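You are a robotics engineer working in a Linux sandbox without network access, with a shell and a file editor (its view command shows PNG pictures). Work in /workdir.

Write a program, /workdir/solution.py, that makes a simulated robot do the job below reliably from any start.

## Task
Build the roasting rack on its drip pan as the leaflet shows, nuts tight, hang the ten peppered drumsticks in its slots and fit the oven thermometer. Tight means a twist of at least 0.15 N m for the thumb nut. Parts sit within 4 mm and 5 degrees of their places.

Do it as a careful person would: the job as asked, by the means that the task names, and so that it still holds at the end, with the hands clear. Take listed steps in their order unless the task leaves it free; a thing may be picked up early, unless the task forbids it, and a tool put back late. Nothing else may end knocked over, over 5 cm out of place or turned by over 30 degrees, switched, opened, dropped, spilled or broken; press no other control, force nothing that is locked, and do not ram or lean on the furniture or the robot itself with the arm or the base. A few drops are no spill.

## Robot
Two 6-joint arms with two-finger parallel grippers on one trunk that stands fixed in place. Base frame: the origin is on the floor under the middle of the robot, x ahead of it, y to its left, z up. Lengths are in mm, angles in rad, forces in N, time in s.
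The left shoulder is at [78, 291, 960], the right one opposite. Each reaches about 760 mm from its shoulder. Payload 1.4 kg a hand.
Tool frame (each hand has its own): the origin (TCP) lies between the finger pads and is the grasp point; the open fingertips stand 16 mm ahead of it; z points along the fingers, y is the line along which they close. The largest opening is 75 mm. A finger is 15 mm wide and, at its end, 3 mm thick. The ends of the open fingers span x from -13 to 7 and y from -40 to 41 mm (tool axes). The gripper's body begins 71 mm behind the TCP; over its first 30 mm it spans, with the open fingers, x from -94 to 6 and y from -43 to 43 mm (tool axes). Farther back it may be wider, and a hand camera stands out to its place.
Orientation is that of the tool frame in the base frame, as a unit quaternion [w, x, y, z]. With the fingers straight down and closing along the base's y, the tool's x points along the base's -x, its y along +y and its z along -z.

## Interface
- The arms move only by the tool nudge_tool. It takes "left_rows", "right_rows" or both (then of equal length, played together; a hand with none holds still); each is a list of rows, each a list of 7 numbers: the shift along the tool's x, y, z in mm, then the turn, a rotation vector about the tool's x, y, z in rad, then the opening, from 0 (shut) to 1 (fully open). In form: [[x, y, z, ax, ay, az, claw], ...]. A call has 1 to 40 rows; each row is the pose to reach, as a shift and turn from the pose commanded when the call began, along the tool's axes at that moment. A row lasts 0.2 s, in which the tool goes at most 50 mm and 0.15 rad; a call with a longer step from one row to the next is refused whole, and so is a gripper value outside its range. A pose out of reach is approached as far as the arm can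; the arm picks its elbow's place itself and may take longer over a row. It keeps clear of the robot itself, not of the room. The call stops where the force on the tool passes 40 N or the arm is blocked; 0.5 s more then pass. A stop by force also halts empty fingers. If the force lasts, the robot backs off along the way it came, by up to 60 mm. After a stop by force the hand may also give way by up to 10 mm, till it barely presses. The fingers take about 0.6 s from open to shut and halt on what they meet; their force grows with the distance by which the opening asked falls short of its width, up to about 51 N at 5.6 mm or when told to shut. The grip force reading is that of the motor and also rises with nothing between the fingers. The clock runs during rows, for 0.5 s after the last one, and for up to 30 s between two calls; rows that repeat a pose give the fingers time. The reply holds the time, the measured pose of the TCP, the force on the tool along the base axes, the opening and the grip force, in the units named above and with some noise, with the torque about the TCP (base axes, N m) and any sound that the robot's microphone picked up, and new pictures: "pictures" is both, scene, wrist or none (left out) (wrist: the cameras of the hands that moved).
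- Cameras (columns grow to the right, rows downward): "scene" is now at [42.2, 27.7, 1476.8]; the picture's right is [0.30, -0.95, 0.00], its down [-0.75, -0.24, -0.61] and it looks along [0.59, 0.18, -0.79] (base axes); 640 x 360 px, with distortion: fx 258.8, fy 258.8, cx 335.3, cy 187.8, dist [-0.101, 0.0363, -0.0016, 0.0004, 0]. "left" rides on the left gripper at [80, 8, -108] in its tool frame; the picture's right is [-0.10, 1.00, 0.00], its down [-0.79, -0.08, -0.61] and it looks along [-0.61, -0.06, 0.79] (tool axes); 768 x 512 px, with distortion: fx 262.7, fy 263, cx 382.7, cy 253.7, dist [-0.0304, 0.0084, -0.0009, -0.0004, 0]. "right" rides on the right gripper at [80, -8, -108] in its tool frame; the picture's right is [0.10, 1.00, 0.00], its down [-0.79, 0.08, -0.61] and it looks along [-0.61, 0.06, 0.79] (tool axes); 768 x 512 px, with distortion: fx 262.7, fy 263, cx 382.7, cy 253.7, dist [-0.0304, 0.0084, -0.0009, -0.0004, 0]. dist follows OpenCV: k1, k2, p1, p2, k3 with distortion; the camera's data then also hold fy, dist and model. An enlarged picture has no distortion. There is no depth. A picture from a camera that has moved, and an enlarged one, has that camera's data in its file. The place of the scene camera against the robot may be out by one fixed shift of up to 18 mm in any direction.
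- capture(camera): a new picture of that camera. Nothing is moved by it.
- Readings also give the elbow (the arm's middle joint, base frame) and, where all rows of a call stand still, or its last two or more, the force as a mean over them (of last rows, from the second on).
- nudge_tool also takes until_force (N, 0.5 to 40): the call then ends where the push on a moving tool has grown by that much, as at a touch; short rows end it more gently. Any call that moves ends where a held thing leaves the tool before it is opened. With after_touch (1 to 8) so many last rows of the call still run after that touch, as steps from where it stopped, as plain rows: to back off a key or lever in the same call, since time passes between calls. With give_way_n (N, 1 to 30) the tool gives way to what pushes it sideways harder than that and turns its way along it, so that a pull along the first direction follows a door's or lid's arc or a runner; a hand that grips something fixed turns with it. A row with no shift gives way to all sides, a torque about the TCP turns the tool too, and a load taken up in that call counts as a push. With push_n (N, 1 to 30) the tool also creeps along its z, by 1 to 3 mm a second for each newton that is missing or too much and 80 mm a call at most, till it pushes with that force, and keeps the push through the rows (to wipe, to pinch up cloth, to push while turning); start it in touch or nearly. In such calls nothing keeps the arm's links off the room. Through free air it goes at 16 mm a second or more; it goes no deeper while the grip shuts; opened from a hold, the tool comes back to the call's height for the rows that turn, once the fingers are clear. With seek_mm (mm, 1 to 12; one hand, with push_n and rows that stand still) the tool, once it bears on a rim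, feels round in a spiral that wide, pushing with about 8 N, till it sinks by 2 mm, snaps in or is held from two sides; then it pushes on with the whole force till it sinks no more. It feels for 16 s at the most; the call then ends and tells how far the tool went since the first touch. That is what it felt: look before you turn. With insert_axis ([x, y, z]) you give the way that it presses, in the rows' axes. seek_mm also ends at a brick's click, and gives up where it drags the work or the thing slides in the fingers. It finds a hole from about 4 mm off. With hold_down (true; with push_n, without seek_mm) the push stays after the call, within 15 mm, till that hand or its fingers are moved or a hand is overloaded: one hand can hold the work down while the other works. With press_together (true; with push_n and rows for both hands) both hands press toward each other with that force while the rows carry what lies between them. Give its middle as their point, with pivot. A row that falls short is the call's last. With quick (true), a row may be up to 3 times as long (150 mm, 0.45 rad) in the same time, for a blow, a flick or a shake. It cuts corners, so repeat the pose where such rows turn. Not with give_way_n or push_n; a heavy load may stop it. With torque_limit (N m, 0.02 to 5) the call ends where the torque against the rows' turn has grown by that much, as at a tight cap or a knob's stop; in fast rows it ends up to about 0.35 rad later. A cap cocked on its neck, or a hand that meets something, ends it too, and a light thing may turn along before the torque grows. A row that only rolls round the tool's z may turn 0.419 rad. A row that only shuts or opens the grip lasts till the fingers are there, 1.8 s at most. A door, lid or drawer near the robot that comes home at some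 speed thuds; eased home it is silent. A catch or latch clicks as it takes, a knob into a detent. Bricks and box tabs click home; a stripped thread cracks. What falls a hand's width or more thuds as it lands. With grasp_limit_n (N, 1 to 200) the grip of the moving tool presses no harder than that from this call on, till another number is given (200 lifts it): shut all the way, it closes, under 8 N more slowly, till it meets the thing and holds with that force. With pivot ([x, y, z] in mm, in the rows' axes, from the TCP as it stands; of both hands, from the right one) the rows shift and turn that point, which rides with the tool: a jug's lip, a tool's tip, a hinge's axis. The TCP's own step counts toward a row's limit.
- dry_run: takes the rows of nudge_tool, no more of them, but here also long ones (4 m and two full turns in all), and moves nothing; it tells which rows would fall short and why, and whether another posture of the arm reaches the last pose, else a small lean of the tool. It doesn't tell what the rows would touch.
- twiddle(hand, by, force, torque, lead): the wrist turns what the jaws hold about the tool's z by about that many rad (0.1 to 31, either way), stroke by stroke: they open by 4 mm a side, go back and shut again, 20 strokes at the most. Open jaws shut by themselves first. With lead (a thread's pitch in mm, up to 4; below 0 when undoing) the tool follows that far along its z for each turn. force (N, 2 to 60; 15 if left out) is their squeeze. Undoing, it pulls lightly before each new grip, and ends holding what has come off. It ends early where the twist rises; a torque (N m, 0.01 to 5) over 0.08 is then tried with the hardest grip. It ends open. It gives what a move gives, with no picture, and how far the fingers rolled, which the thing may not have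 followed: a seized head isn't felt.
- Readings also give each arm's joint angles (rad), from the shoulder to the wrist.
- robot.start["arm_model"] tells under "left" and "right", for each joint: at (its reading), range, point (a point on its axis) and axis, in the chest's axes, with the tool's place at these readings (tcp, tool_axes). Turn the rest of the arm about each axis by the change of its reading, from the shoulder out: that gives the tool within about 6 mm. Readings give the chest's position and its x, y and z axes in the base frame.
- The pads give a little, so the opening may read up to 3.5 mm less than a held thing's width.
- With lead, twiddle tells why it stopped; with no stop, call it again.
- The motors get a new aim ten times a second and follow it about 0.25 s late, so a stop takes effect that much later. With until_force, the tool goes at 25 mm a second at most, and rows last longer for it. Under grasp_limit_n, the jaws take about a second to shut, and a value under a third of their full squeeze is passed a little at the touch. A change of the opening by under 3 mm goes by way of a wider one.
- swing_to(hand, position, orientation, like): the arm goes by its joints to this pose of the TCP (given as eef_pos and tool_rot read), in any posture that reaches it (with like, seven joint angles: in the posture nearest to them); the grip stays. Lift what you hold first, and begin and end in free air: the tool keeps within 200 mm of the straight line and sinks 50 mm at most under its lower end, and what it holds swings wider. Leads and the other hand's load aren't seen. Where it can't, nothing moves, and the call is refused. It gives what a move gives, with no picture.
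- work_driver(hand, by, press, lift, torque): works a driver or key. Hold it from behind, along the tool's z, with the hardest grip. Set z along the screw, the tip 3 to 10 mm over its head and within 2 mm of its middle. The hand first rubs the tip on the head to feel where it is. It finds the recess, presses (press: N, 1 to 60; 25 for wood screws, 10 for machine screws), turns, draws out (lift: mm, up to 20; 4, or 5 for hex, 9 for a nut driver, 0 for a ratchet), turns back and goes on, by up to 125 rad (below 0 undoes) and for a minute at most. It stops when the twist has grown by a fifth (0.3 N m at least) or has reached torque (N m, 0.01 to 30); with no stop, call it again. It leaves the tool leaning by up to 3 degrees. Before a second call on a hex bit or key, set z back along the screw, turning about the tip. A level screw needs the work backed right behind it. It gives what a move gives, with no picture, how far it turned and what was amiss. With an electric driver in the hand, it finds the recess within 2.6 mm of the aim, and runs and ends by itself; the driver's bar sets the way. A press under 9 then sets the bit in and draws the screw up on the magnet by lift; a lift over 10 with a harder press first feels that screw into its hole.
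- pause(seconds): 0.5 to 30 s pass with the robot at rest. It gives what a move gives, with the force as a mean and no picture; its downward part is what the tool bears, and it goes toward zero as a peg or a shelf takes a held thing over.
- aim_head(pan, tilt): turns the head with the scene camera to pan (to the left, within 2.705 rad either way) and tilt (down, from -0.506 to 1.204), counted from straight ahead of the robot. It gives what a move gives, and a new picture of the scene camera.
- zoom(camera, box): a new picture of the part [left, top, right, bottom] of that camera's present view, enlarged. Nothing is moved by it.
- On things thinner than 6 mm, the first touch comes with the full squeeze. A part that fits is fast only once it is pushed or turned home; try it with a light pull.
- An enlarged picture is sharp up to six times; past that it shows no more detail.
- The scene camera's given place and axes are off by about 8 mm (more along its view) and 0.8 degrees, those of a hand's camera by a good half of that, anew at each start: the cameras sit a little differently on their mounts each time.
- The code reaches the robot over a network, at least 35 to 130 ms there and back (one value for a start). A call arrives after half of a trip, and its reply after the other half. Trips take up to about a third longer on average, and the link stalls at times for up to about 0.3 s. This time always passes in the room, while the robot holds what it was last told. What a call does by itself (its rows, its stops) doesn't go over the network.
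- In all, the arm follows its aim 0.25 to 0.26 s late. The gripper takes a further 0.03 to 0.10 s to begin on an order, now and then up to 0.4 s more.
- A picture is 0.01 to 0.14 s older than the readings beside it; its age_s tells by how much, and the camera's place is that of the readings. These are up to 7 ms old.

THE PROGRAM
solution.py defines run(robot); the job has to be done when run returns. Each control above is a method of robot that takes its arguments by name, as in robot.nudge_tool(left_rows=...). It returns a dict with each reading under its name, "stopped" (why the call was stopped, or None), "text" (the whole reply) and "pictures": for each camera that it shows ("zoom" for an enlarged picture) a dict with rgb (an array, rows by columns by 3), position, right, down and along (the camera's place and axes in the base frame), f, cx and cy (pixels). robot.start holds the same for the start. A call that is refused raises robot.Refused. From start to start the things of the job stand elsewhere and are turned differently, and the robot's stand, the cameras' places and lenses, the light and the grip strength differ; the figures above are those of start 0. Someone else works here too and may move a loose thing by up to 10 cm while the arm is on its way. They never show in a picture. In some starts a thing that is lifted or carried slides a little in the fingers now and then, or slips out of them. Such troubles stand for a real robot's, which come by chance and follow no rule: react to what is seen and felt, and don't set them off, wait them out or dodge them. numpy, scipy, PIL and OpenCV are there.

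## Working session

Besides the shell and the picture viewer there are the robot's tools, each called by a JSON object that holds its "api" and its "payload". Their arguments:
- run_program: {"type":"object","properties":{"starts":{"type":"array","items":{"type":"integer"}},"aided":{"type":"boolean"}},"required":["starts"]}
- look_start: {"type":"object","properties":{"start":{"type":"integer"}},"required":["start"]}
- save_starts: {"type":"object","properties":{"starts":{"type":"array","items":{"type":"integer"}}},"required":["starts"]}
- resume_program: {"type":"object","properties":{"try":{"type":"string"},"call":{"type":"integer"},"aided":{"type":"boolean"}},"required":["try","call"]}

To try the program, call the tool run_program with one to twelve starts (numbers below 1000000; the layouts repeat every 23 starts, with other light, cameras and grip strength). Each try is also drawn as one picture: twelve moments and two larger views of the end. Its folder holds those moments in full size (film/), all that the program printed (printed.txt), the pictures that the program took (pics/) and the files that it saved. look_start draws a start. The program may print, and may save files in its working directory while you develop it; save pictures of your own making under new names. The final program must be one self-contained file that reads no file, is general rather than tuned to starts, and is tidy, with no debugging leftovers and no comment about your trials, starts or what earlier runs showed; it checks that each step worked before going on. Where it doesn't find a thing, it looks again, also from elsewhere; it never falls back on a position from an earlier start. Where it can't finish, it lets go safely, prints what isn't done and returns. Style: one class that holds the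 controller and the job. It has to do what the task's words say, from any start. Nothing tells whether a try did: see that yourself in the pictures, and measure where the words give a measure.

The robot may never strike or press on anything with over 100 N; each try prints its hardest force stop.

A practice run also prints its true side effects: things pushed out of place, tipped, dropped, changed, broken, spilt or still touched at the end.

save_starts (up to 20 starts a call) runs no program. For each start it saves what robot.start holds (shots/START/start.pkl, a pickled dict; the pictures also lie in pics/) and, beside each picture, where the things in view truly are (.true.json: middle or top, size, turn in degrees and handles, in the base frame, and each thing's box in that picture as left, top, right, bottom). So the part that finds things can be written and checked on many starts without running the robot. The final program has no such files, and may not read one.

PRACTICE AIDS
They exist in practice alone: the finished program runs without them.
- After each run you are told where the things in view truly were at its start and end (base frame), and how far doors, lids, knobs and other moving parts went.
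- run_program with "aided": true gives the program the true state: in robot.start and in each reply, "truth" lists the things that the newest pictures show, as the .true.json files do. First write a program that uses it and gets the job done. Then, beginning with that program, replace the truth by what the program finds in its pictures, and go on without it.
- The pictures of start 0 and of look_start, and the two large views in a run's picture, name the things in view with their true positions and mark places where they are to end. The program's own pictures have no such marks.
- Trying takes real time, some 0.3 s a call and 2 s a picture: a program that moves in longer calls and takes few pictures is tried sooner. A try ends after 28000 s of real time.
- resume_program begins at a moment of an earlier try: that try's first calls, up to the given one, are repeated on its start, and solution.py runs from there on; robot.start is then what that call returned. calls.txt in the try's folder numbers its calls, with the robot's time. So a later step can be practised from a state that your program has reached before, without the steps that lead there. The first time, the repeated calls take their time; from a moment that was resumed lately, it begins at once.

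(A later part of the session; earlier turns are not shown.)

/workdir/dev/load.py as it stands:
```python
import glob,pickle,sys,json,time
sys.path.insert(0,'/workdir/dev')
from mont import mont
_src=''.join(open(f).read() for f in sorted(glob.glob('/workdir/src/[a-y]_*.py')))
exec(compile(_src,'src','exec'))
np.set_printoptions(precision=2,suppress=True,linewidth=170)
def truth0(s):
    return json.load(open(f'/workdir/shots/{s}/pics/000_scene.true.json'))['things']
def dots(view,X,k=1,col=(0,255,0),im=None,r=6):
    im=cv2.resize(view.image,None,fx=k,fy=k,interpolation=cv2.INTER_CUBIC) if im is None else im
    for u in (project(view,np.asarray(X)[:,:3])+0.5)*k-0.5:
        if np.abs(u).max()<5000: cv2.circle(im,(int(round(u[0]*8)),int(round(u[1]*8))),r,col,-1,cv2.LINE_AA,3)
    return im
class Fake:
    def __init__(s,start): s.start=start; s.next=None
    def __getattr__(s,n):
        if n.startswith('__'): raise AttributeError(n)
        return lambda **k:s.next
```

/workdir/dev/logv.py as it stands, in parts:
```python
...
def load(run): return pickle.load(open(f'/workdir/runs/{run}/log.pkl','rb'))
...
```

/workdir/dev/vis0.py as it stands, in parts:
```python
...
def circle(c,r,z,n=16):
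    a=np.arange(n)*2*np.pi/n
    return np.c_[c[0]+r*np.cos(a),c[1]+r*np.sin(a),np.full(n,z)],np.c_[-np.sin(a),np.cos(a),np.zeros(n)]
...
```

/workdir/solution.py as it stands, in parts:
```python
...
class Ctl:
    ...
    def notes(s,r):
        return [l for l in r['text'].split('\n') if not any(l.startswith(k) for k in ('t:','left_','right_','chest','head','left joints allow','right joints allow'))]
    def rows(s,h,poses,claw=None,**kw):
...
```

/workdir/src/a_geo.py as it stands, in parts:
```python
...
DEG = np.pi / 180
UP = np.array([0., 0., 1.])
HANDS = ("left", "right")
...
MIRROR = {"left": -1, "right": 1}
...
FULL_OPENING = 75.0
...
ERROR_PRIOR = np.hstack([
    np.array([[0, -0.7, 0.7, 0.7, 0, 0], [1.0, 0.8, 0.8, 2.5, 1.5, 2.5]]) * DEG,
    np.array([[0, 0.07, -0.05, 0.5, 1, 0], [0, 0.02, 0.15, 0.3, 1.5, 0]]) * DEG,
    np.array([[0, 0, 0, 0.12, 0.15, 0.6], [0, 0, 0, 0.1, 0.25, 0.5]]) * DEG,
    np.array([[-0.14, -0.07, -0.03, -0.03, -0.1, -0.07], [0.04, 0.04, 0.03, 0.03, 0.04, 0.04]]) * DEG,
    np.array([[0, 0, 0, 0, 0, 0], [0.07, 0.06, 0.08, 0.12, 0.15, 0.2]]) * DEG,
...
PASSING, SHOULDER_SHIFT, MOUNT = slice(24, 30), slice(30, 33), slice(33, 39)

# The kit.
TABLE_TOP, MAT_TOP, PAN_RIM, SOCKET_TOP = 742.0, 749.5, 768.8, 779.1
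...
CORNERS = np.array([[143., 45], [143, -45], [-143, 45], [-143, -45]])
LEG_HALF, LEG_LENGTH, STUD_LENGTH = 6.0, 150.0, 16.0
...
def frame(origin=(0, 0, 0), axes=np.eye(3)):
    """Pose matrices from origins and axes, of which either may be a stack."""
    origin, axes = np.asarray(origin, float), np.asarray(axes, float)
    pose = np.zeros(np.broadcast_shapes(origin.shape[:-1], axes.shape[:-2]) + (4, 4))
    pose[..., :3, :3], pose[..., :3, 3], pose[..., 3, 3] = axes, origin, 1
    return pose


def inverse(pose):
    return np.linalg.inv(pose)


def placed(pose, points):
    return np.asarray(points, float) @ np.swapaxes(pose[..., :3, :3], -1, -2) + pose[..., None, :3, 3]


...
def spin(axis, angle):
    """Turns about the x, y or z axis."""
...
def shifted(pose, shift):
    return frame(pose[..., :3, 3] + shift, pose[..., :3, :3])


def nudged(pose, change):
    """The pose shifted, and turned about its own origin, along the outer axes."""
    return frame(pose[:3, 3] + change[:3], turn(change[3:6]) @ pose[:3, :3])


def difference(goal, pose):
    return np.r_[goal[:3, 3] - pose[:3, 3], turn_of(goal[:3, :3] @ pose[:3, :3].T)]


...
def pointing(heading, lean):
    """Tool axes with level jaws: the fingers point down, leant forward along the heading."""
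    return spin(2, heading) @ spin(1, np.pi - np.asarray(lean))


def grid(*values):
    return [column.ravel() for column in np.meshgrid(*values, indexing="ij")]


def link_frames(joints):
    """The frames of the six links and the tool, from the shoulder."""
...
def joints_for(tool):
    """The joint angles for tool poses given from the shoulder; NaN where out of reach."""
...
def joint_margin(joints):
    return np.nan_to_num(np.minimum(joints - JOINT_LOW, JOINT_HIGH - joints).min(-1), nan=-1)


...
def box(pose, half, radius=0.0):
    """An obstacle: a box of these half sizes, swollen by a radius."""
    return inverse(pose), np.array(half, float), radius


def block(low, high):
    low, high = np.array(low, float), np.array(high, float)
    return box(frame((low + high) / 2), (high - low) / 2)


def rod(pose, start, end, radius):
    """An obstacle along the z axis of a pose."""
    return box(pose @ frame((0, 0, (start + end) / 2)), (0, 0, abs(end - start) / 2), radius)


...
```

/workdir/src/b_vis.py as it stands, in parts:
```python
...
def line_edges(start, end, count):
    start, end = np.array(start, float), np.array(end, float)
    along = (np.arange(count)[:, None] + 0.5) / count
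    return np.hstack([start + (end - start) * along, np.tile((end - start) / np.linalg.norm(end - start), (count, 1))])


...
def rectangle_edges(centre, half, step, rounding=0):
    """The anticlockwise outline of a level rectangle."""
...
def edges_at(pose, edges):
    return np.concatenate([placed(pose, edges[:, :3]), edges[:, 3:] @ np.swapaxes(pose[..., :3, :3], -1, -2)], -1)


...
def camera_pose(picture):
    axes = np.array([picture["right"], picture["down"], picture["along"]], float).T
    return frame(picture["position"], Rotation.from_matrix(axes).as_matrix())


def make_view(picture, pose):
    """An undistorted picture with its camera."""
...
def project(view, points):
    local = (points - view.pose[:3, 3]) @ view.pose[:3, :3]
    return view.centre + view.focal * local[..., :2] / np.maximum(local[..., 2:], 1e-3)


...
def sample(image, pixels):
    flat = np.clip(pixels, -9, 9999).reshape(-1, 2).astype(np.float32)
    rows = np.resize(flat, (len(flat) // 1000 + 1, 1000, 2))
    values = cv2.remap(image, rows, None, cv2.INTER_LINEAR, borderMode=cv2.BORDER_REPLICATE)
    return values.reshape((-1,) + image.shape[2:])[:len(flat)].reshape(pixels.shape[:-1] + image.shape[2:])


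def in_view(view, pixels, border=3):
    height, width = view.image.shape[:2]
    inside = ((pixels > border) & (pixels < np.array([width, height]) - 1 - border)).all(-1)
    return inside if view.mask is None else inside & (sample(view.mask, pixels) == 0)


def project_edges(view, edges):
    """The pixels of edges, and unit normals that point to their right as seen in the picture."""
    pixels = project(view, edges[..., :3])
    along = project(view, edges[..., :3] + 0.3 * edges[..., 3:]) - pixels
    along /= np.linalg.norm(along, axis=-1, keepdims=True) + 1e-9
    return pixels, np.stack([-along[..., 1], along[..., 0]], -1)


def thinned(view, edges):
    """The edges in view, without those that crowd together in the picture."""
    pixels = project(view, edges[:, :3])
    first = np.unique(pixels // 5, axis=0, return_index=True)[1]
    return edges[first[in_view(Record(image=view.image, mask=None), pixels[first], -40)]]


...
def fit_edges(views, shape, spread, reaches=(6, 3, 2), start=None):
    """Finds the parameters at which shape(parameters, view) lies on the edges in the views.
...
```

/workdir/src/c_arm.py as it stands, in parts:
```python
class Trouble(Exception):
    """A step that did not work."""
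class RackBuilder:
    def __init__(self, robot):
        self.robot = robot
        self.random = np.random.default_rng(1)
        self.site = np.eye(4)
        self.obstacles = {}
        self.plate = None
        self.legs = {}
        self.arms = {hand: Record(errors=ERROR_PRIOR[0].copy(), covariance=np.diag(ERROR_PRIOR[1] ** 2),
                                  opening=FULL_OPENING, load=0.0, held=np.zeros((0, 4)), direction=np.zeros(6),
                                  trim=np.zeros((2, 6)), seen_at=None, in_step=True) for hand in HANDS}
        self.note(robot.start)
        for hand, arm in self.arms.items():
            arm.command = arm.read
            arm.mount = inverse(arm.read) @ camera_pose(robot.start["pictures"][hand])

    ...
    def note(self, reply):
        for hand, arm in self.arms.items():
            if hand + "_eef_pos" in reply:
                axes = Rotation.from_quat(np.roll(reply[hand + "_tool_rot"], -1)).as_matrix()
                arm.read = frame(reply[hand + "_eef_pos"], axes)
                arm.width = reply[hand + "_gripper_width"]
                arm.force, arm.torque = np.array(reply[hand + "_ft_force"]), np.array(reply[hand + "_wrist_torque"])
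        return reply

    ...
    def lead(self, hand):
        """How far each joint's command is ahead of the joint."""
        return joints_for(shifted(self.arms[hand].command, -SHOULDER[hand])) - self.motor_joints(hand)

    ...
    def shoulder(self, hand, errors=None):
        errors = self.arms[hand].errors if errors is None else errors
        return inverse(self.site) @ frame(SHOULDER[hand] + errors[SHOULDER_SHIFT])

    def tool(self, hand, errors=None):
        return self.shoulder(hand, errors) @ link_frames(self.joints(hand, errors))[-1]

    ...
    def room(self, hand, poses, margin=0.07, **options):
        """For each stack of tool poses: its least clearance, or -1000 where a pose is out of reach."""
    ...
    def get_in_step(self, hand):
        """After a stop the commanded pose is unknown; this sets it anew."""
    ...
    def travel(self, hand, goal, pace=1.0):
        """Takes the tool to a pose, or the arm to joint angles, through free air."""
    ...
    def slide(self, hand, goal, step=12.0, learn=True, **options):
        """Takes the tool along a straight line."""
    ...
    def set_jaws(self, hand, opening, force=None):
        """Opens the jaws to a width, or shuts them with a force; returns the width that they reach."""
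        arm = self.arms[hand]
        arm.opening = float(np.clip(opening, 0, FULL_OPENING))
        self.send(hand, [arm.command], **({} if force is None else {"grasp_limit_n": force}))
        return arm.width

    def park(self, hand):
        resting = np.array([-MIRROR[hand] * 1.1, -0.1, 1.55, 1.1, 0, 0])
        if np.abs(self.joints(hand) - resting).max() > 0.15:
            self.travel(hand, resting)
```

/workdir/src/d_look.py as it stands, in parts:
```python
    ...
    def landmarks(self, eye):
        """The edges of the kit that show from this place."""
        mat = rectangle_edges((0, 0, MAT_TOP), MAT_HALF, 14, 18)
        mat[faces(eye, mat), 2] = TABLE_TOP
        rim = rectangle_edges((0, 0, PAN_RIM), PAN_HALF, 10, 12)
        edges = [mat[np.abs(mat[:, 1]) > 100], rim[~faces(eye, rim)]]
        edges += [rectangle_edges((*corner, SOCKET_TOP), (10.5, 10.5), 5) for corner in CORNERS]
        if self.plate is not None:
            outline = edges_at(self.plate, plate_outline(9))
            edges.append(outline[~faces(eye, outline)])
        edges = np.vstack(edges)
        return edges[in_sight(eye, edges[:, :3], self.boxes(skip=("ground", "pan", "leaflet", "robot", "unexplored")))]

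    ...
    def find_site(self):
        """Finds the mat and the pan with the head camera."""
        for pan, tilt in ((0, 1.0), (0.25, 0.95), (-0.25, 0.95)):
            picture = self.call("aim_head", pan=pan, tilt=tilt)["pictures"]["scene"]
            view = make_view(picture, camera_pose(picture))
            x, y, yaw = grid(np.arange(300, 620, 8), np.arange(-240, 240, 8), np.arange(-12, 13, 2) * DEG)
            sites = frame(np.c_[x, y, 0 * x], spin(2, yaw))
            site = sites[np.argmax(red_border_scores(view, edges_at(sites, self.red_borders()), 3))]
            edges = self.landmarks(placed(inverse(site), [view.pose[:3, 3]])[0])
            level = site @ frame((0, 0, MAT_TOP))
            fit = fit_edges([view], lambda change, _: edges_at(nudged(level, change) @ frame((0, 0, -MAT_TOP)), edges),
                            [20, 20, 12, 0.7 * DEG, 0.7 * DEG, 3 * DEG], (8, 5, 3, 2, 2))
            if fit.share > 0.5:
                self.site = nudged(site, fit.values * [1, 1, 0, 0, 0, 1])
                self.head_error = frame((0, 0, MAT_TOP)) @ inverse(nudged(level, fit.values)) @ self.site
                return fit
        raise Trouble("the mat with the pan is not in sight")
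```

View /tmp/a.png

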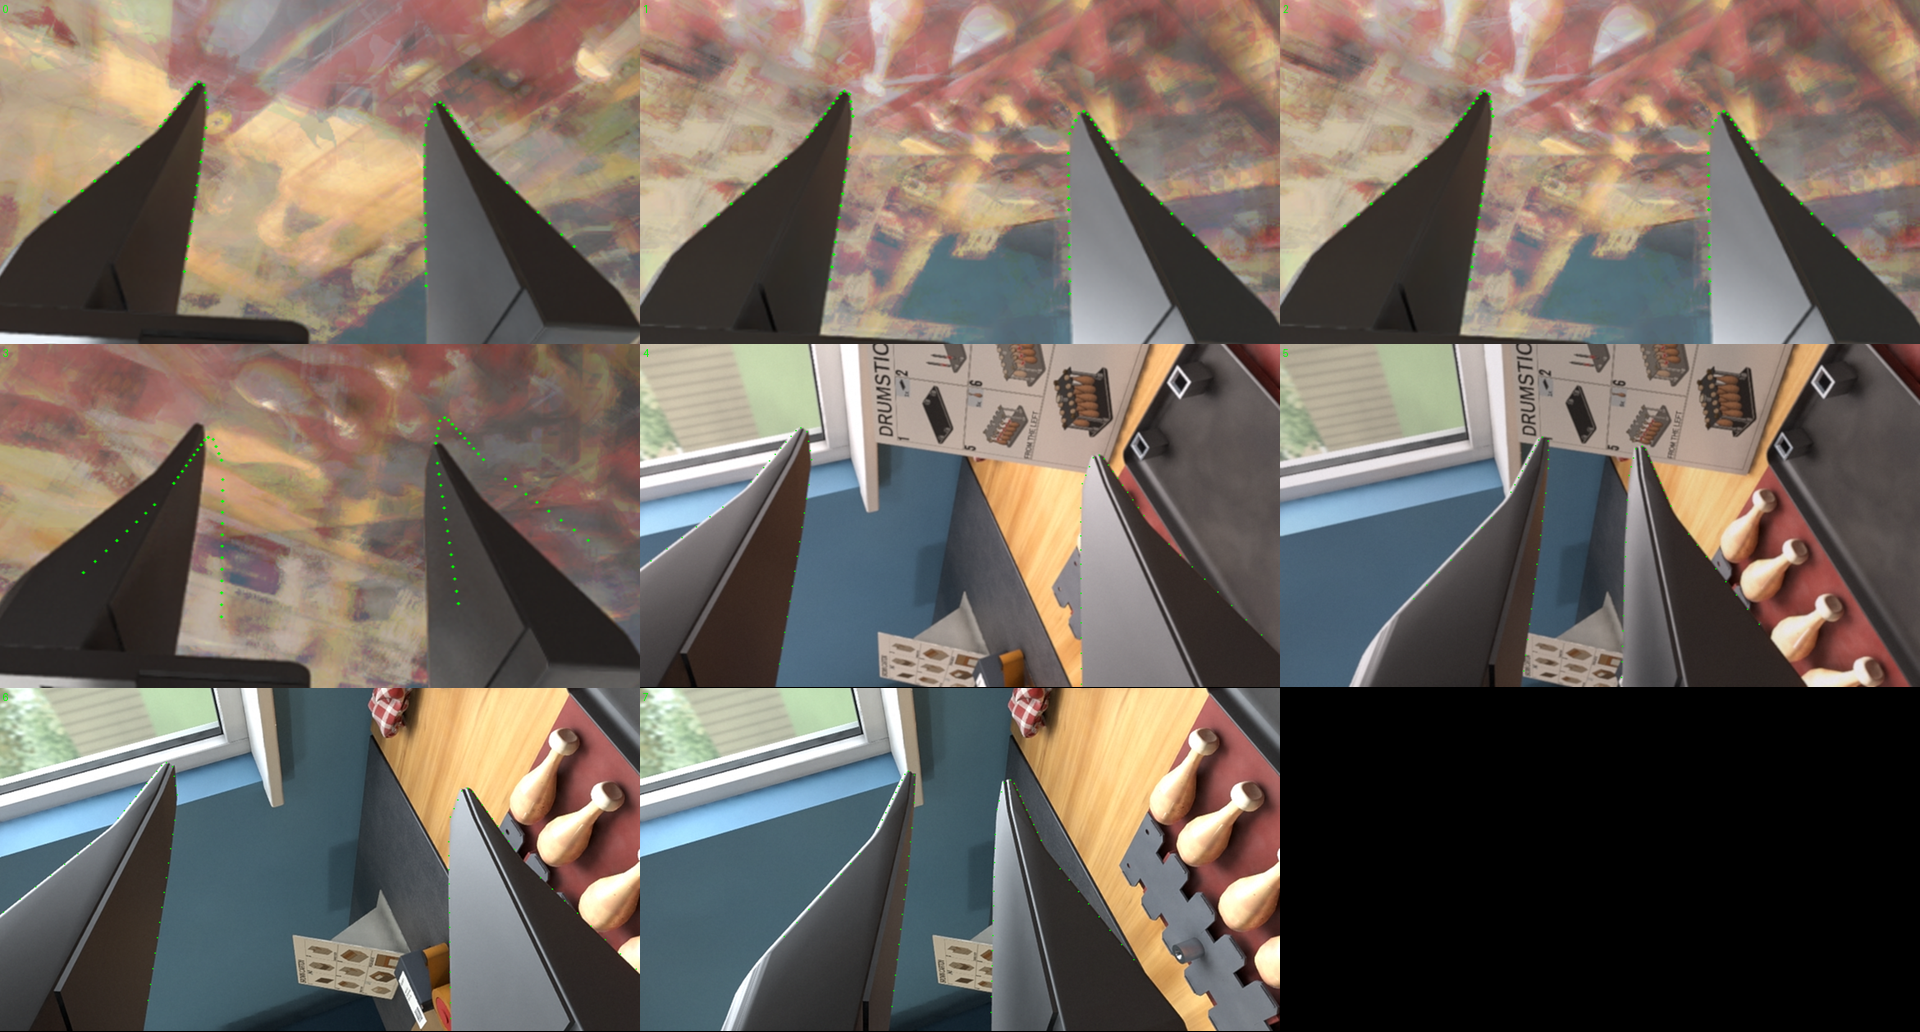

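```bash
cd /workdir/src; cat >> b_vis.py <<'E'

def finger_edges(opening):
    """The outline of both fingers as the hand's camera sees it, in the tool frame."""
    edges = np.vstack([line_edges((6.3, 2.3, 15), (7, 7.4, -14.4), 10)[:-1], line_edges((7, 7.4, -14.4), (8.2, 23.5, -54.7), 12)[1:-3],
                       line_edges((7, 0.25, 14.8), (-5.6, -0.3, 16.2), 4), line_edges((-5.6, -0.3, 16.2), (-41, 1.2, -25), 14)[1:],
                       [[6.1, 1.8, 15.4, 0, 1, 0]]]) + [0, opening / 2, 0, 0, 0, 0]
    return np.vstack([edges, edges * [1, -1, 1, 1, -1, 1]])


def edge_scores(view, edges, blur, floor=8):
    """For stacks of edges: the share of each stack that lies along steps in colour."""
    down, across = np.gradient(view.soft, axis=(0, 1))
    strength = (down ** 2 + across ** 2).sum(2) + floor ** 2
    field = np.dstack([(across ** 2 - down ** 2).sum(2) / strength, 2 * (across * down).sum(2) / strength])
    field = cv2.GaussianBlur(field, (0, 0), blur)
    scores = []
    for part in np.array_split(edges, len(edges) // 2000 + 1):
        pixels, normals = project_edges(view, part)
        doubled = np.stack([normals[..., 0] ** 2 - normals[..., 1] ** 2, 2 * normals[..., 0] * normals[..., 1]], -1)
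        scores.append(((sample(field, pixels) * doubled).sum(-1) * in_view(view, pixels)).mean(-1))
    return np.concatenate(scores)


def leg_edges(pose, eye):
    """The edges of a leg whose foot is at this pose that show from the eye."""
    eye = placed(inverse(pose), [eye])[0]
    corners = np.array([[1, 1], [-1, 1], [-1, -1], [1, -1]]) * LEG_HALF
    edges = [line_edges((*corner, 22), (*corner, LEG_LENGTH), 14) for corner in corners
             if ((eye[:2] - corner) * corner > 0).any()]
    side = 2.9 * np.cross(UP, eye) / np.linalg.norm(eye[:2])
    edges += [line_edges(k * side + UP * (LEG_LENGTH + 6), k * side + UP * (LEG_LENGTH + 15), 3) for k in (-1, 1)]
    edges.append(rectangle_edges((0, 0, LEG_LENGTH), (LEG_HALF, LEG_HALF), 4))
    return edges_at(pose, np.vstack(edges))

E
python - <<'E'
s=open('d_look.py').read()
s+='''    def survey(self, target=None):
        """A picture from the head, turned to a point if one is given, and matched to the kit."""
        if target is None:
            view = self.picture("scene")
        else:
            way = placed(self.site, [target])[0] - HEAD
            picture = self.call("aim_head", pan=float(np.arctan2(way[1], way[0])),
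                                tilt=float(min(1.2, np.arctan2(-way[2], np.hypot(*way[:2])))))["pictures"]["scene"]
            view = make_view(picture, inverse(self.site) @ camera_pose(picture))
        read, pose = view.pose, self.head_error @ view.pose
        view.pose = pose
        edges = thinned(view, self.landmarks(pose[:3, 3]))
        fit = fit_edges([view], lambda change, _: edges_at(pose @ inverse(nudged(pose, change)), edges),
                        [3, 3, 3, 0.3 * DEG, 0.3 * DEG, 0.3 * DEG], (4, 2, 2))
        if fit.hits >= 40:
            view.pose = nudged(pose, fit.values)
            self.head_error = view.pose @ inverse(read)
        return view

    def calibrate(self, hand):
        """Shows the kit to a hand's camera from several postures, then finds the fingers in its pictures."""
        arm, inward = self.arms[hand], MIRROR[hand]
        way = -self.shoulder(hand)[:2, 3]
        self.set_jaws(hand, FULL_OPENING)
        for attempt in range(3):
            arm.errors, arm.covariance, views = ERROR_PRIOR[0].copy(), np.diag(ERROR_PRIOR[1] ** 2), []
            for aside, out, height, lean, roll, tilt in np.roll(VIEWPOINTS, attempt, 0):
                heading = np.arctan2(way[1], way[0]) - inward * aside * DEG
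                origin = self.shoulder(hand)[:3, 3] * [1, 1, 0] + (out * np.cos(heading), out * np.sin(heading), height)
                pose = frame(origin, pointing(heading, lean * DEG) @ spin(0, inward * tilt * DEG) @ spin(2, -inward * roll * DEG))
                if self.room(hand, pose[None, None])[0] > 15:
                    self.travel(hand, pose)
                    views.append(self.look(hand))
            if sum(view.matched for view in views) >= max(4, len(views) - 1) and self.find_fingers(hand, views):
                return
        raise Trouble("the %s hand's camera could not be matched to the kit" % hand)

    def find_fingers(self, hand, views):
        arm = self.arms[hand]
        mount, edges = nudged(arm.mount, arm.errors[MOUNT]), finger_edges(arm.width)
        views = [Record(**{**vars(view), "pose": mount, "mask": None}) for view in views]
        shifts = np.array(grid(*[np.arange(-9, 9.1, 1.2)] * 3)).T
        start = shifts[np.argmax(sum(edge_scores(view, edges_at(frame(-shifts), edges), 1.5) for view in views))]
        fit = fit_edges(views, lambda change, _: edges_at(mount @ inverse(nudged(mount, change)), edges),
                        arm.covariance[MOUNT, MOUNT], (3, 2, 2), np.r_[start, 0, 0, 0])
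        if fit.share > 0.5:
            self.learn_errors(hand, np.eye(len(arm.errors))[MOUNT], fit)
        return fit.share > 0.5

'''
open('d_look.py','w').write(s)
s=open('a_geo.py').read()
s=s.replace('''# The kit.''','''# Postures for measuring them: degrees aside from the pan, reach, height, and the lean, roll and tilt of the hand.
VIEWPOINTS = np.array([[0, 330, 1010, 5, 0, 0], [25, 380, 990, 12, 55, 0], [-5, 330, 990, 5, -50, 0],
                       [15, 470, 985, 40, 10, 0], [30, 330, 980, 0, 20, 25], [0, 400, 985, 20, -10, -20]])
HEAD = np.array([20., 0, 1480])

# The kit.''')
open('a_geo.py','w').write(s)
s=open('c_arm.py').read()
s=s.replace("        self.obstacles = {}\n","        self.head_error = np.eye(4)\n        self.obstacles = {}\n")
open('c_arm.py','w').write(s)
E
cat > e_setup.py <<'E'
    # Getting ready

    def get_ready(self):
        for hand in HANDS:
            pose = self.tool(hand)
            pose[2, 3] = max(pose[2, 3], 1005)
            self.slide(hand, pose, step=30)
            self.park(hand)
        self.find_site()
        self.obstacles = {
            "ground": [block((-210, -600, 600), (600, 600, TABLE_TOP)), block((-170, -440, 700), (170, 440, MAT_TOP))],
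            "pan": [block((-166.5, -92.5, 700), (166.5, 92.5, PAN_RIM))]
                   + [block((*corner - 10.5, 750), (*corner + 10.5, SOCKET_TOP)) for corner in CORNERS],
            "leaflet": [block((200, -230, 700), (400, 230, 1010))],
            "robot": [box(inverse(self.site) @ frame((0, 0, 700)), (140, 380, 270)),
                      box(inverse(self.site) @ frame((0, 0, 1200)), (90, 60, 400))],
            "unexplored": [block((-210, -600, 700), (600, 600, 920))]}

E
cat > /workdir/dev/dbg.py <<'E'

import pickle, base64, zlib, time, traceback, os
np.set_printoptions(precision=1,suppress=True,linewidth=170)
def dots(view,X,k=1,col=(0,255,0),im=None,r=6):
    im=cv2.resize(view.image,None,fx=k,fy=k,interpolation=cv2.INTER_CUBIC) if im is None else im
    for u in (project(view,np.asarray(X)[:,:3])+0.5)*k-0.5:
        if np.abs(u).max()<5000: cv2.circle(im,(int(round(u[0]*8)),int(round(u[1]*8))),r,col,-1,cv2.LINE_AA,3)
    return im
class Debug(RackBuilder):
    def __init__(s,robot):
        s.n=0; s.t=0; s.tag=''; s.pending=[]; s.logf=open('log.txt','w'); os.makedirs('v',exist_ok=True); s.truth={}
        RackBuilder.__init__(s,robot)
        s.note(robot.start)
        for st in RESUME:
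            st=pickle.loads(zlib.decompress(base64.b64decode(st)))
            if all(np.linalg.norm(st['arms'][h].read[:3,3]-robot.start[h+'_eef_pos'])<1.5 for h in HANDS) and abs(st['t']-robot.start['t'])<60:
                s.__dict__.update(st); s.note(robot.start); s.say('resumed at',s.n); break
        else:
            assert not RESUME or robot.start['t']<1,'no state'
    def say(s,*a):
        print('[%d %.0fs]'%(s.n,s.t),*a,file=s.logf,flush=True)
    def note(s,r):
        s.t=r.get('t',s.t)
        if r.get('truth'): s.truth=r['truth']
        return RackBuilder.note(s,r)
    def call(s,control,**k):
        s.flush()
        r=RackBuilder.call(s,control,**k); s.n+=1
        extra=[l for l in r['text'].split('\n') if l and not l.startswith(('t:','left_','right_','chest','head','left joints allow','right joints allow','picture','Picture'))]
        if control not in('capture','zoom','aim_head') and (r.get('stopped') or extra): s.say('  !',control,r.get('stopped'),extra)
        return r
    def keep(s,v,cam):
        s.pending.append((v,cam,s.n,s.tag)); return v
    def flush(s):
        for v,cam,n,tag in s.pending:
            d=dict(png=cv2.imencode('.jpg',v.image[...,::-1],[1,97])[1],focal=v.focal,centre=v.centre,pose=v.pose,cam=cam,tag=tag,t=s.t,mask=None if v.mask is None else cv2.imencode('.png',v.mask)[1])
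            if cam in HANDS: d['tool']=s.tool(cam); d['width']=s.arms[cam].width
            pickle.dump(d,open('v/%04d.pkl'%n,'wb'))
        s.pending=[]
    def picture(s,c): return s.keep(RackBuilder.picture(s,c),c)
    def enlarged(s,c,*a,**k): return s.keep(RackBuilder.enlarged(s,c,*a,**k),c)
    def survey(s,target=None):
        v=RackBuilder.survey(s,target); return v if target is None else s.keep(v,'scene')
    def learn_errors(s,hand,slopes,fit):
        T=s.tool(hand); RackBuilder.learn_errors(s,hand,slopes,fit); d=difference(s.tool(hand),T)
        s.say('  look',hand,fit.hits,'%.2f'%fit.share,d[:3],d[3:]/DEG)
    def look(s,hand,*a,**k):
        v=RackBuilder.look(s,hand,*a,**k)
        if not v.matched: s.say('  look',hand,'UNMATCHED')
        return v
    def settle(s,hand,*a,**k):
        n=s.n; m=RackBuilder.settle(s,hand,*a,**k); s.say('  settle',hand,s.n-n,'%.2f'%m); return m
    def rep(s,hand,tag,goal=None):
        a=s.arms[hand]; T=s.tool(hand); d=None if goal is None else difference(T,goal)
        s.say(tag,hand,T[:3,3],*(() if goal is None else ('off',d[:3],d[3:]/DEG)),'lead',(s.lead(hand)*1000).round(),'F',a.force,'T',(a.torque*100).round(),'w',a.width)
    def checkpoint(s,name):
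        s.call('pause',seconds=0.5)
        st={k:v for k,v in s.__dict__.items() if k not in('robot','logf','pending')}
        open('cp_%s.txt'%name,'w').write(base64.b64encode(zlib.compress(pickle.dumps(st))).decode()); s.say('CHECKPOINT',name,s.n)
def run(robot):
    s=Debug(robot)
    try: experiment(s)
    except Exception:
        s.say(traceback.format_exc()); print(traceback.format_exc()[-300:])
    s.flush()
E
cat > /workdir/dev/mk.py <<'E'
import sys,glob
src=''.join(open(f).read() for f in sorted(glob.glob('/workdir/src/[a-y]_*.py')))
if len(sys.argv)==1: out=src+open('/workdir/src/z_run.py').read()
else:
    st=[open(f).read() for p in sys.argv[2:] for f in glob.glob('/workdir/runs/'+p)]
    out=src+'RESUME=%r\n'%st+open('/workdir/dev/dbg.py').read()+open('/workdir/dev/'+sys.argv[1]).read()
compile(out,'solution.py','exec'); open('/workdir/solution.py','w').write(out)
import time; print(time.strftime('%H:%M'),len(out.split('\n')),'lines')
E
cat >> /workdir/dev/load.py <<'E'
def V(run,n):
    d=pickle.load(open(glob.glob(f'/workdir/runs/{run}/v/{n:04d}.pkl')[0],'rb')); im=np.ascontiguousarray(cv2.imdecode(d['png'],1)[...,::-1])
    v=make_view(dict(rgb=im,f=d['focal'],cx=d['centre'][0],cy=d['centre'][1]),d['pose'])
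    v.__dict__.update({k:d[k] for k in d if k in('cam','tag','tool','width','t')}); v.n=n
    if d['mask'] is not None: v.mask=cv2.imdecode(d['mask'],0)
    return v
def VS(run,tag=None):
    out=[]
    for f in sorted(glob.glob(f'/workdir/runs/{run}/v/*.pkl')):
        d=pickle.load(open(f,'rb'))
        if tag is None or tag in d['tag']: out.append((int(f[-8:-4]),d['cam'],d['tag'],round(d['focal'])))
    return out
def CP(run,name):
    import base64,zlib
    b=RackBuilder.__new__(RackBuilder); b.__dict__.update(pickle.loads(zlib.decompress(base64.b64decode(open(glob.glob(f'/workdir/runs/{run}/cp_{name}.txt')[0]).read())))); return b
def label(v,im=None):
    im=(v.image if im is None else im).copy(); cv2.putText(im,'%d %s'%(v.n,v.tag),(30,22),0,0.7,(0,255,0),2); return im
E
cat > /workdir/dev/x1.py <<'E'
def experiment(s):
    s.get_ready(); s.say('site',s.site[:3,3])
    s.tag='survey'
    v=s.survey((0,-150,750))
    for x in (-110,110,300):
        for y in (-500,-330,-160):
            s.enlarged('scene',v,[(x+a,y+b,760) for a in(-115,115) for b in(-115,115)])
    v=s.survey((0,150,750))
    s.enlarged('scene',v,[(a,365+b,760) for a in(-190,190) for b in(-115,115)])
    s.enlarged('scene',v,[(a,200+b,760) for a in(-190,190) for b in(-115,115)])
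    s.plate=frame((0,365,764.2))
    s.tag='cal'
    for h in ('left','right'):
        s.calibrate(h); s.say('errors',s.arms[h].errors[:6]/DEG,s.arms[h].errors[30:36])
        if h=='left': s.park(h)
    del s.obstacles['unexplored']
    s.obstacles['drums']=[block((-170,k*201-70,700),(170,k*201+70,790)) for k in(-1,1)]
    s.obstacles['post']=[rod(frame((100,-360,750)),0,70,14)]
    for k,(x,y) in enumerate([(-35,-335),(30,-335),(-35,-400),(30,-400)]): s.obstacles['leg%d'%k]=[rod(frame((x,y,750)),0,160,8)]
    s.checkpoint('ready')
    h='right'; a=s.arms[h]; s.tag='leg'
    foot=frame((-35,-335,750)); grip=frame((0,0,115),pointing(0,25*DEG))
    G=foot@grip; s.set_jaws(h,36,200)
    s.travel(h,shifted(G,(0,0,85))); s.rep(h,'above',shifted(G,(0,0,85)))
    v=s.look(h); z=s.enlarged(h,v,[(-35+i,-335+j,k) for i in(-15,15) for j in(-15,15) for k in(750,920)])
    E=leg_edges(frame((0,0,0)),v.pose[:3,3]-foot[:3,3])
    f=fit_edges([z],lambda c,_:edges_at(nudged(foot,np.r_[c[:2],0,0,0,0]),E),[3,3],(5,3,2)); s.say('leg fit',f.values,f.share)
    foot=shifted(foot,(*f.values,0)); G=foot@grip
    s.slide(h,G); s.rep(h,'at',G); s.settle(h,G); s.rep(h,'at',G); s.look(h)
    s.set_jaws(h,0); s.rep(h,'shut',G); v=s.look(h); s.enlarged(h,v,placed(foot,[(i,j,k) for i in(-15,15) for j in(-15,15) for k in(0,170)]))
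    inhand=inverse(s.tool(h))@foot
    a.held=np.c_[placed(inhand,[(0,0,k) for k in np.arange(7,165,12)]),np.full(14,8)]; del s.obstacles['leg0']
    s.slide(h,shifted(s.tool(h),(0,0,60))); s.rep(h,'lifted')
    S=frame((-143,-45,SOCKET_TOP))
    def at(z): return shifted(S,(0,0,z))@inverse(inhand)
    tips=[inhand[:3,3],(0,0,0)]
    s.travel(h,at(25)); s.rep(h,'over',at(25)); s.look(h); s.slide(h,at(6)); s.rep(h,'over',at(6)); s.settle(h,at(6),tips=tips)
    v=s.look(h); s.enlarged(h,v,placed(S,[(i,j,k) for i in(-18,18) for j in(-18,18) for k in(-5,40)]))
    s.settle(h,at(4),tips=tips)
    v=s.survey((-143,-45,780)); s.enlarged('scene',v,[S[:3,3]])
    for z in (0,-4,-10,-18,-24,-28,-32,-36):
        s.slide(h,at(z),step=4,learn=False); s.rep(h,'in %d'%z,at(z))
    v=s.look(h); s.enlarged(h,v,placed(S,[(i,j,k) for i in(-18,18) for j in(-18,18) for k in(-5,40)]))
    T=s.tool(h); s.slide(h,shifted(T,(0,0,0.5)),learn=False); s.rep(h,'relax')
    s.set_jaws(h,36); s.rep(h,'open'); a.held=np.zeros((0,4))
    s.slide(h,shifted(s.tool(h),(0,0,85))); v=s.look(h); s.enlarged(h,v,placed(S,[(i,j,k) for i in(-18,18) for j in(-18,18) for k in(-5,150)]))
    s.checkpoint('leg')
    # command semantics
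    T=s.tool(h); s.rep(h,'before swing'); s.get_in_step(h); s.rep(h,'after swing',T)
    for d in (20,-20,20): 
        G=shifted(s.tool(h),(d,d,d)); s.slide(h,G,learn=False); s.rep(h,'test',G)
E
cd /workdir/dev; python mk.py x1.py; python - <<'E'
from load import *
S=pickle.load(open('/workdir/shots/0/start.pkl','rb'))
for h in HANDS:
    print(link_frames(np.array([-MIRROR[h]*1.1,-0.1,1.55,1.1,0,0]))[-1])
    for aside,out,height,lean,roll,tilt in VIEWPOINTS:
        inward=MIRROR[h]
        T=frame((out,0,height-960),pointing(0,lean*DEG)@spin(0,inward*tilt*DEG)@spin(2,-inward*roll*DEG)); q=joints_for(T); print(h,q,joint_margin(q),T[:3,:3]@[-.61,0,.79])
E
```

```text
19:53 965 lines
[[ -0.38  -0.89   0.25 148.38]
 [ -0.74   0.45   0.5  291.53]
 [ -0.56   0.    -0.83 127.77]
 [  0.     0.     0.     1.  ]]
left [ 0.    0.33  1.31  1.41 -0.    0.  ] 0.12009521353320718 [ 0.68  0.   -0.73]
left [-0.1   0.33  1.4   1.2  -0.02  0.86] 0.33183799116853185 [ 0.51 -0.5  -0.7 ]
left [ 0.1   0.26  1.49  1.31  0.01 -0.78] 0.22555508974583716 [ 0.46  0.47 -0.75]
left [-0.02  0.3   1.58  0.57 -0.01  0.16] 0.9641719135021156 [ 0.97 -0.11 -0.22]
left [-0.22  0.46  1.35  1.44 -0.42  0.1 ] 0.09861389213720373 [ 0.57  0.14 -0.8 ]
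left [ 0.16  0.39  1.38  1.09  0.4  -0.01] 0.44854898932511644 [ 0.83 -0.17 -0.53]
[[  -0.38    0.89    0.25  148.38]
 [   0.74    0.45   -0.5  -291.53]
 [  -0.56    0.     -0.83  127.77]
 [   0.      0.      0.      1.  ]]
right [ 0.    0.33  1.31  1.41 -0.    0.  ] 0.12009521353320718 [ 0.68  0.   -0.73]
right [ 0.1   0.33  1.4   1.2   0.02 -0.86] 0.33183799116853185 [ 0.51  0.5  -0.7 ]
right [-0.1   0.26  1.49  1.31 -0.01  0.78] 0.22555508974583716 [ 0.46 -0.47 -0.75]
right [ 0.02  0.3   1.58  0.57  0.01 -0.16] 0.9641719135021156 [ 0.97  0.11 -0.22]
right [ 0.22  0.46  1.35  1.44  0.42 -0.1 ] 0.09861389213720373 [ 0.57 -0.14 -0.8 ]
right [-0.16  0.39  1.38  1.09 -0.4   0.01] 0.44854898932511644 [ 0.83  0.17 -0.53]
```

{"api": "run_program", "payload": {"starts": [1,5,7,10,16,18], "aided": true}}

```text
start 1: the program ran to its end; ended at 124 s after 96 calls; force stops 0; side effects: rs leg0 is still touched; picture: runs/007_start1/film.png
truly, at the start (base frame, mm): rack leg middle [405.0, -305.0, 833.0], turned -90.0 degrees; rack leg middle [405.0, -370.0, 833.0], turned -90.0 degrees; rack leg middle [470.0, -305.0, 833.0], turned -90.0 degrees; rack leg middle [470.0, -370.0, 833.0], turned -90.0 degrees; slotted plate middle [440.0, 395.0, 777.0], turned -90.0 degrees; chicken drumstick middle [299.0, 231.0, 766.0], turned 94.0 degrees; chicken drumstick middle [374.0, 231.0, 766.0], turned 87.0 degrees; chicken drumstick middle [438.0, 231.0, 766.0], turned 92.0 degrees; chicken drumstick middle [512.0, 231.0, 766.0], turned 86.0 degrees; chicken drumstick middle [575.0, 231.0, 766.0], turned 93.0 degrees; chicken drumstick middle [300.0, -171.0, 766.0], turned -92.0 degrees; chicken drumstick middle [374.0, -171.0, 766.0], turned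 -86.0 degrees; chicken drumstick middle [437.0, -171.0, 766.0], turned -93.0 degrees; chicken drumstick middle [512.0, -171.0, 766.0], turned -87.0 degrees; chicken drumstick middle [575.0, -171.0, 766.0], turned -94.0 degrees; oven thermometer middle [609.0, -346.0, 762.0], turned 93.0 degrees
truly, at the end (base frame, mm): rack leg middle [232.0, -40.0, 813.0], turned 20.0 degrees; rack leg middle [405.0, -370.0, 833.0], turned -90.0 degrees; rack leg middle [470.0, -305.0, 833.0], turned -90.0 degrees; rack leg middle [470.0, -370.0, 833.0], turned -90.0 degrees; slotted plate middle [440.0, 395.0, 777.0], turned -90.0 degrees; chicken drumstick middle [299.0, 231.0, 766.0], turned 94.0 degrees; chicken drumstick middle [374.0, 231.0, 766.0], turned 87.0 degrees; chicken drumstick middle [438.0, 231.0, 766.0], turned 92.0 degrees; chicken drumstick middle [512.0, 231.0, 766.0], turned 86.0 degrees; chicken drumstick middle [575.0, 231.0, 766.0], turned 93.0 degrees; chicken drumstick middle [300.0, -171.0, 766.0], turned -92.0 degrees; chicken drumstick middle [374.0, -171.0, 766.0], turned -86.0 degrees; chicken drumstick middle [437.0, -171.0, 766.0], turned -93.0 degrees; chicken drumstick middle [512.0, -171.0, 766.0], turned -87.0 degrees; chicken drumstick middle [575.0, -171.0, 766.0], turned -94.0 degrees; oven thermometer middle [609.0, -346.0, 762.0], turned 93.0 degrees

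start 5: the program ran to its end; ended at 114 s after 91 calls; force stops 0; side effects: none; picture: runs/007_start5/film.png
truly, at the start (base frame, mm): rack leg middle [455.0, -205.0, 833.0], turned -90.0 degrees; rack leg middle [455.0, -270.0, 833.0], turned -90.0 degrees; rack leg middle [520.0, -205.0, 833.0], turned -90.0 degrees; rack leg middle [520.0, -270.0, 833.0], turned -90.0 degrees; slotted plate middle [490.0, 495.0, 777.0], turned -90.0 degrees; chicken drumstick middle [349.0, 331.0, 766.0], turned 94.0 degrees; chicken drumstick middle [424.0, 331.0, 766.0], turned 87.0 degrees; chicken drumstick middle [488.0, 331.0, 766.0], turned 92.0 degrees; chicken drumstick middle [562.0, 331.0, 766.0], turned 86.0 degrees; chicken drumstick middle [625.0, 331.0, 766.0], turned 93.0 degrees; chicken drumstick middle [350.0, -71.0, 766.0], turned -92.0 degrees; chicken drumstick middle [424.0, -71.0, 766.0], turned -86.0 degrees; chicken drumstick middle [487.0, -71.0, 766.0], turned -93.0 degrees; chicken drumstick middle [562.0, -71.0, 766.0], turned -87.0 degrees; chicken drumstick middle [625.0, -71.0, 766.0], turned -94.0 degrees; oven thermometer middle [289.0, -444.0, 780.0], turned 160.0 degrees
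truly, at the end (base frame, mm): rack leg middle [347.0, 85.0, 837.0], turned -90.0 degrees; rack leg middle [455.0, -270.0, 833.0], turned -90.0 degrees; rack leg middle [520.0, -205.0, 833.0], turned -90.0 degrees; rack leg middle [520.0, -270.0, 833.0], turned -90.0 degrees; slotted plate middle [490.0, 495.0, 777.0], turned -90.0 degrees; chicken drumstick middle [349.0, 331.0, 766.0], turned 94.0 degrees; chicken drumstick middle [424.0, 331.0, 766.0], turned 87.0 degrees; chicken drumstick middle [488.0, 331.0, 766.0], turned 92.0 degrees; chicken drumstick middle [562.0, 331.0, 766.0], turned 86.0 degrees; chicken drumstick middle [625.0, 331.0, 766.0], turned 93.0 degrees; chicken drumstick middle [350.0, -71.0, 766.0], turned -92.0 degrees; chicken drumstick middle [424.0, -71.0, 766.0], turned -86.0 degrees; chicken drumstick middle [487.0, -71.0, 766.0], turned -93.0 degrees; chicken drumstick middle [562.0, -71.0, 766.0], turned -87.0 degrees; chicken drumstick middle [625.0, -71.0, 766.0], turned -94.0 degrees; oven thermometer middle [289.0, -444.0, 780.0], turned 160.0 degrees
ment
    G=shifted(s.tool(h),(d,d,d)); s.slide(h,G,learn=False); s.rep(h,'test',G)
                                  ~~~~~~~^^^^^^^^^^^^^^^^^
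  File "solution.py", line 642, in slide
    raise Trouble("a line leaves the %s arm's reach" % hand)
<run_path>.Trouble: a line leaves the right arm's reach

start 7: the program ran to its end; ended at 123 s after 96 calls; force stops 0; side effects: none; picture: runs/007_start7/film.png
truly, at the start (base frame, mm): rack leg middle [355.0, -205.0, 833.0], turned -90.0 degrees; rack leg middle [355.0, -270.0, 833.0], turned -90.0 degrees; rack leg middle [420.0, -205.0, 833.0], turned -90.0 degrees; rack leg middle [420.0, -270.0, 833.0], turned -90.0 degrees; slotted plate middle [390.0, 495.0, 777.0], turned -90.0 degrees; chicken drumstick middle [248.0, 331.0, 766.0], turned 94.0 degrees; chicken drumstick middle [323.0, 331.0, 766.0], turned 87.0 degrees; chicken drumstick middle [388.0, 331.0, 766.0], turned 92.0 degrees; chicken drumstick middle [462.0, 331.0, 766.0], turned 86.0 degrees; chicken drumstick middle [525.0, 331.0, 766.0], turned 93.0 degrees; chicken drumstick middle [250.0, -71.0, 766.0], turned -92.0 degrees; chicken drumstick middle [324.0, -71.0, 766.0], turned -86.0 degrees; chicken drumstick middle [387.0, -71.0, 766.0], turned -93.0 degrees; chicken drumstick middle [462.0, -71.0, 766.0], turned -87.0 degrees; chicken drumstick middle [525.0, -71.0, 766.0], turned -94.0 degrees; oven thermometer middle [269.0, -222.0, 772.0], turned 85.0 degrees
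truly, at the end (base frame, mm): rack leg middle [248.0, 85.0, 837.0], turned -90.0 degrees; rack leg middle [355.0, -270.0, 833.0], turned -90.0 degrees; rack leg middle [420.0, -205.0, 833.0], turned -90.0 degrees; rack leg middle [420.0, -270.0, 833.0], turned -90.0 degrees; slotted plate middle [390.0, 495.0, 777.0], turned -90.0 degrees; chicken drumstick middle [248.0, 331.0, 766.0], turned 94.0 degrees; chicken drumstick middle [323.0, 331.0, 766.0], turned 87.0 degrees; chicken drumstick middle [388.0, 331.0, 766.0], turned 92.0 degrees; chicken drumstick middle [462.0, 331.0, 766.0], turned 86.0 degrees; chicken drumstick middle [525.0, 331.0, 766.0], turned 93.0 degrees; chicken drumstick middle [250.0, -71.0, 766.0], turned -92.0 degrees; chicken drumstick middle [324.0, -71.0, 766.0], turned -86.0 degrees; chicken drumstick middle [387.0, -71.0, 766.0], turned -93.0 degrees; chicken drumstick middle [462.0, -71.0, 766.0], turned -87.0 degrees; chicken drumstick middle [525.0, -71.0, 766.0], turned -94.0 degrees; oven thermometer middle [269.0, -218.0, 772.0], turned 85.0 degrees

start 10: the program ran to its end; ended at 122 s after 96 calls; force stops 0; side effects: none; picture: runs/007_start10/film.png
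truly, at the start (base frame, mm): rack leg middle [455.0, -355.0, 833.0], turned -90.0 degrees; rack leg middle [455.0, -420.0, 833.0], turned -90.0 degrees; rack leg middle [520.0, -355.0, 833.0], turned -90.0 degrees; rack leg middle [520.0, -420.0, 833.0], turned -90.0 degrees; slotted plate middle [490.0, 345.0, 777.0], turned -90.0 degrees; chicken drumstick middle [349.0, 181.0, 766.0], turned 94.0 degrees; chicken drumstick middle [424.0, 181.0, 766.0], turned 87.0 degrees; chicken drumstick middle [488.0, 181.0, 766.0], turned 92.0 degrees; chicken drumstick middle [562.0, 181.0, 766.0], turned 86.0 degrees; chicken drumstick middle [625.0, 181.0, 766.0], turned 93.0 degrees; chicken drumstick middle [350.0, -221.0, 766.0], turned -92.0 degrees; chicken drumstick middle [424.0, -221.0, 766.0], turned -86.0 degrees; chicken drumstick middle [487.0, -221.0, 766.0], turned -93.0 degrees; chicken drumstick middle [562.0, -221.0, 766.0], turned -87.0 degrees; chicken drumstick middle [625.0, -221.0, 766.0], turned -94.0 degrees; oven thermometer middle [781.0, -470.0, 780.0], turned 154.0 degrees
truly, at the end (base frame, mm): rack leg middle [347.0, -65.0, 837.0], turned -90.0 degrees; rack leg middle [455.0, -420.0, 833.0], turned -90.0 degrees; rack leg middle [520.0, -355.0, 833.0], turned -90.0 degrees; rack leg middle [520.0, -420.0, 833.0], turned -90.0 degrees; slotted plate middle [490.0, 345.0, 777.0], turned -90.0 degrees; chicken drumstick middle [349.0, 181.0, 766.0], turned 94.0 degrees; chicken drumstick middle [424.0, 181.0, 766.0], turned 87.0 degrees; chicken drumstick middle [488.0, 181.0, 766.0], turned 92.0 degrees; chicken drumstick middle [562.0, 181.0, 766.0], turned 86.0 degrees; chicken drumstick middle [625.0, 181.0, 766.0], turned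 93.0 degrees; chicken drumstick middle [350.0, -221.0, 766.0], turned -92.0 degrees; chicken drumstick middle [424.0, -221.0, 766.0], turned -86.0 degrees; chicken drumstick middle [487.0, -221.0, 766.0], turned -93.0 degrees; chicken drumstick middle [562.0, -221.0, 766.0], turned -87.0 degrees; chicken drumstick middle [625.0, -221.0, 766.0], turned -94.0 degrees; oven thermometer middle [781.0, -470.0, 780.0], turned 154.0 degrees

start 16: the program ran to its end; ended at 116 s after 94 calls; force stops 0; side effects: none; picture: runs/007_start16/film.png
truly, at the start (base frame, mm): rack leg middle [455.0, -355.0, 833.0], turned -90.0 degrees; rack leg middle [455.0, -420.0, 833.0], turned -90.0 degrees; rack leg middle [520.0, -355.0, 833.0], turned -90.0 degrees; rack leg middle [520.0, -420.0, 833.0], turned -90.0 degrees; slotted plate middle [490.0, 345.0, 777.0], turned -90.0 degrees; chicken drumstick middle [349.0, 181.0, 766.0], turned 94.0 degrees; chicken drumstick middle [424.0, 181.0, 766.0], turned 87.0 degrees; chicken drumstick middle [488.0, 181.0, 766.0], turned 92.0 degrees; chicken drumstick middle [562.0, 181.0, 766.0], turned 86.0 degrees; chicken drumstick middle [625.0, 181.0, 766.0], turned 93.0 degrees; chicken drumstick middle [350.0, -221.0, 766.0], turned -92.0 degrees; chicken drumstick middle [424.0, -221.0, 766.0], turned -86.0 degrees; chicken drumstick middle [487.0, -221.0, 766.0], turned -93.0 degrees; chicken drumstick middle [562.0, -221.0, 766.0], turned -87.0 degrees; chicken drumstick middle [625.0, -221.0, 766.0], turned -94.0 degrees; oven thermometer middle [766.0, -437.0, 752.0], turned -114.0 degrees
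truly, at the end (base frame, mm): rack leg middle [347.0, -65.0, 837.0], turned -90.0 degrees; rack leg middle [455.0, -420.0, 833.0], turned -90.0 degrees; rack leg middle [520.0, -355.0, 833.0], turned -90.0 degrees; rack leg middle [520.0, -420.0, 833.0], turned -90.0 degrees; slotted plate middle [490.0, 345.0, 777.0], turned -90.0 degrees; chicken drumstick middle [349.0, 181.0, 766.0], turned 94.0 degrees; chicken drumstick middle [424.0, 181.0, 766.0], turned 87.0 degrees; chicken drumstick middle [488.0, 181.0, 766.0], turned 92.0 degrees; chicken drumstick middle [562.0, 181.0, 766.0], turned 86.0 degrees; chicken drumstick middle [625.0, 181.0, 766.0], turned 93.0 degrees; chicken drumstick middle [350.0, -221.0, 766.0], turned -92.0 degrees; chicken drumstick middle [424.0, -221.0, 766.0], turned -86.0 degrees; chicken drumstick middle [487.0, -221.0, 766.0], turned -93.0 degrees; chicken drumstick middle [562.0, -221.0, 766.0], turned -87.0 degrees; chicken drumstick middle [625.0, -221.0, 766.0], turned -94.0 degrees; oven thermometer middle [766.0, -437.0, 752.0], turned -114.0 degrees

start 18: the program ran to its end; ended at 125 s after 98 calls; force stops 0; side effects: none; picture: runs/007_start18/film.png
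truly, at the start (base frame, mm): rack leg middle [355.0, -255.0, 833.0], turned -90.0 degrees; rack leg middle [355.0, -320.0, 833.0], turned -90.0 degrees; rack leg middle [420.0, -255.0, 833.0], turned -90.0 degrees; rack leg middle [420.0, -320.0, 833.0], turned -90.0 degrees; slotted plate middle [390.0, 445.0, 777.0], turned -90.0 degrees; chicken drumstick middle [249.0, 281.0, 766.0], turned 94.0 degrees; chicken drumstick middle [324.0, 281.0, 766.0], turned 87.0 degrees; chicken drumstick middle [388.0, 281.0, 766.0], turned 92.0 degrees; chicken drumstick middle [462.0, 281.0, 766.0], turned 86.0 degrees; chicken drumstick middle [525.0, 281.0, 766.0], turned 93.0 degrees; chicken drumstick middle [250.0, -121.0, 766.0], turned -92.0 degrees; chicken drumstick middle [324.0, -121.0, 766.0], turned -86.0 degrees; chicken drumstick middle [387.0, -121.0, 766.0], turned -93.0 degrees; chicken drumstick middle [462.0, -121.0, 766.0], turned -87.0 degrees; chicken drumstick middle [525.0, -121.0, 766.0], turned -94.0 degrees; oven thermometer middle [606.0, -130.0, 762.0], turned 46.0 degrees
truly, at the end (base frame, mm): rack leg middle [247.0, 35.0, 837.0], turned -90.0 degrees; rack leg middle [355.0, -320.0, 833.0], turned -90.0 degrees; rack leg middle [420.0, -255.0, 833.0], turned -90.0 degrees; rack leg middle [420.0, -320.0, 833.0], turned -90.0 degrees; slotted plate middle [390.0, 445.0, 777.0], turned -90.0 degrees; chicken drumstick middle [249.0, 281.0, 766.0], turned 94.0 degrees; chicken drumstick middle [324.0, 281.0, 766.0], turned 87.0 degrees; chicken drumstick middle [388.0, 281.0, 766.0], turned 92.0 degrees; chicken drumstick middle [462.0, 281.0, 766.0], turned 86.0 degrees; chicken drumstick middle [525.0, 281.0, 766.0], turned 93.0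 degrees; chicken drumstick middle [250.0, -121.0, 766.0], turned -92.0 degrees; chicken drumstick middle [324.0, -121.0, 766.0], turned -86.0 degrees; chicken drumstick middle [387.0, -121.0, 766.0], turned -93.0 degrees; chicken drumstick middle [462.0, -121.0, 766.0], turned -87.0 degrees; chicken drumstick middle [525.0, -121.0, 766.0], turned -94.0 degrees; oven thermometer middle [606.0, -130.0, 762.0], turned 46.0 degrees
```

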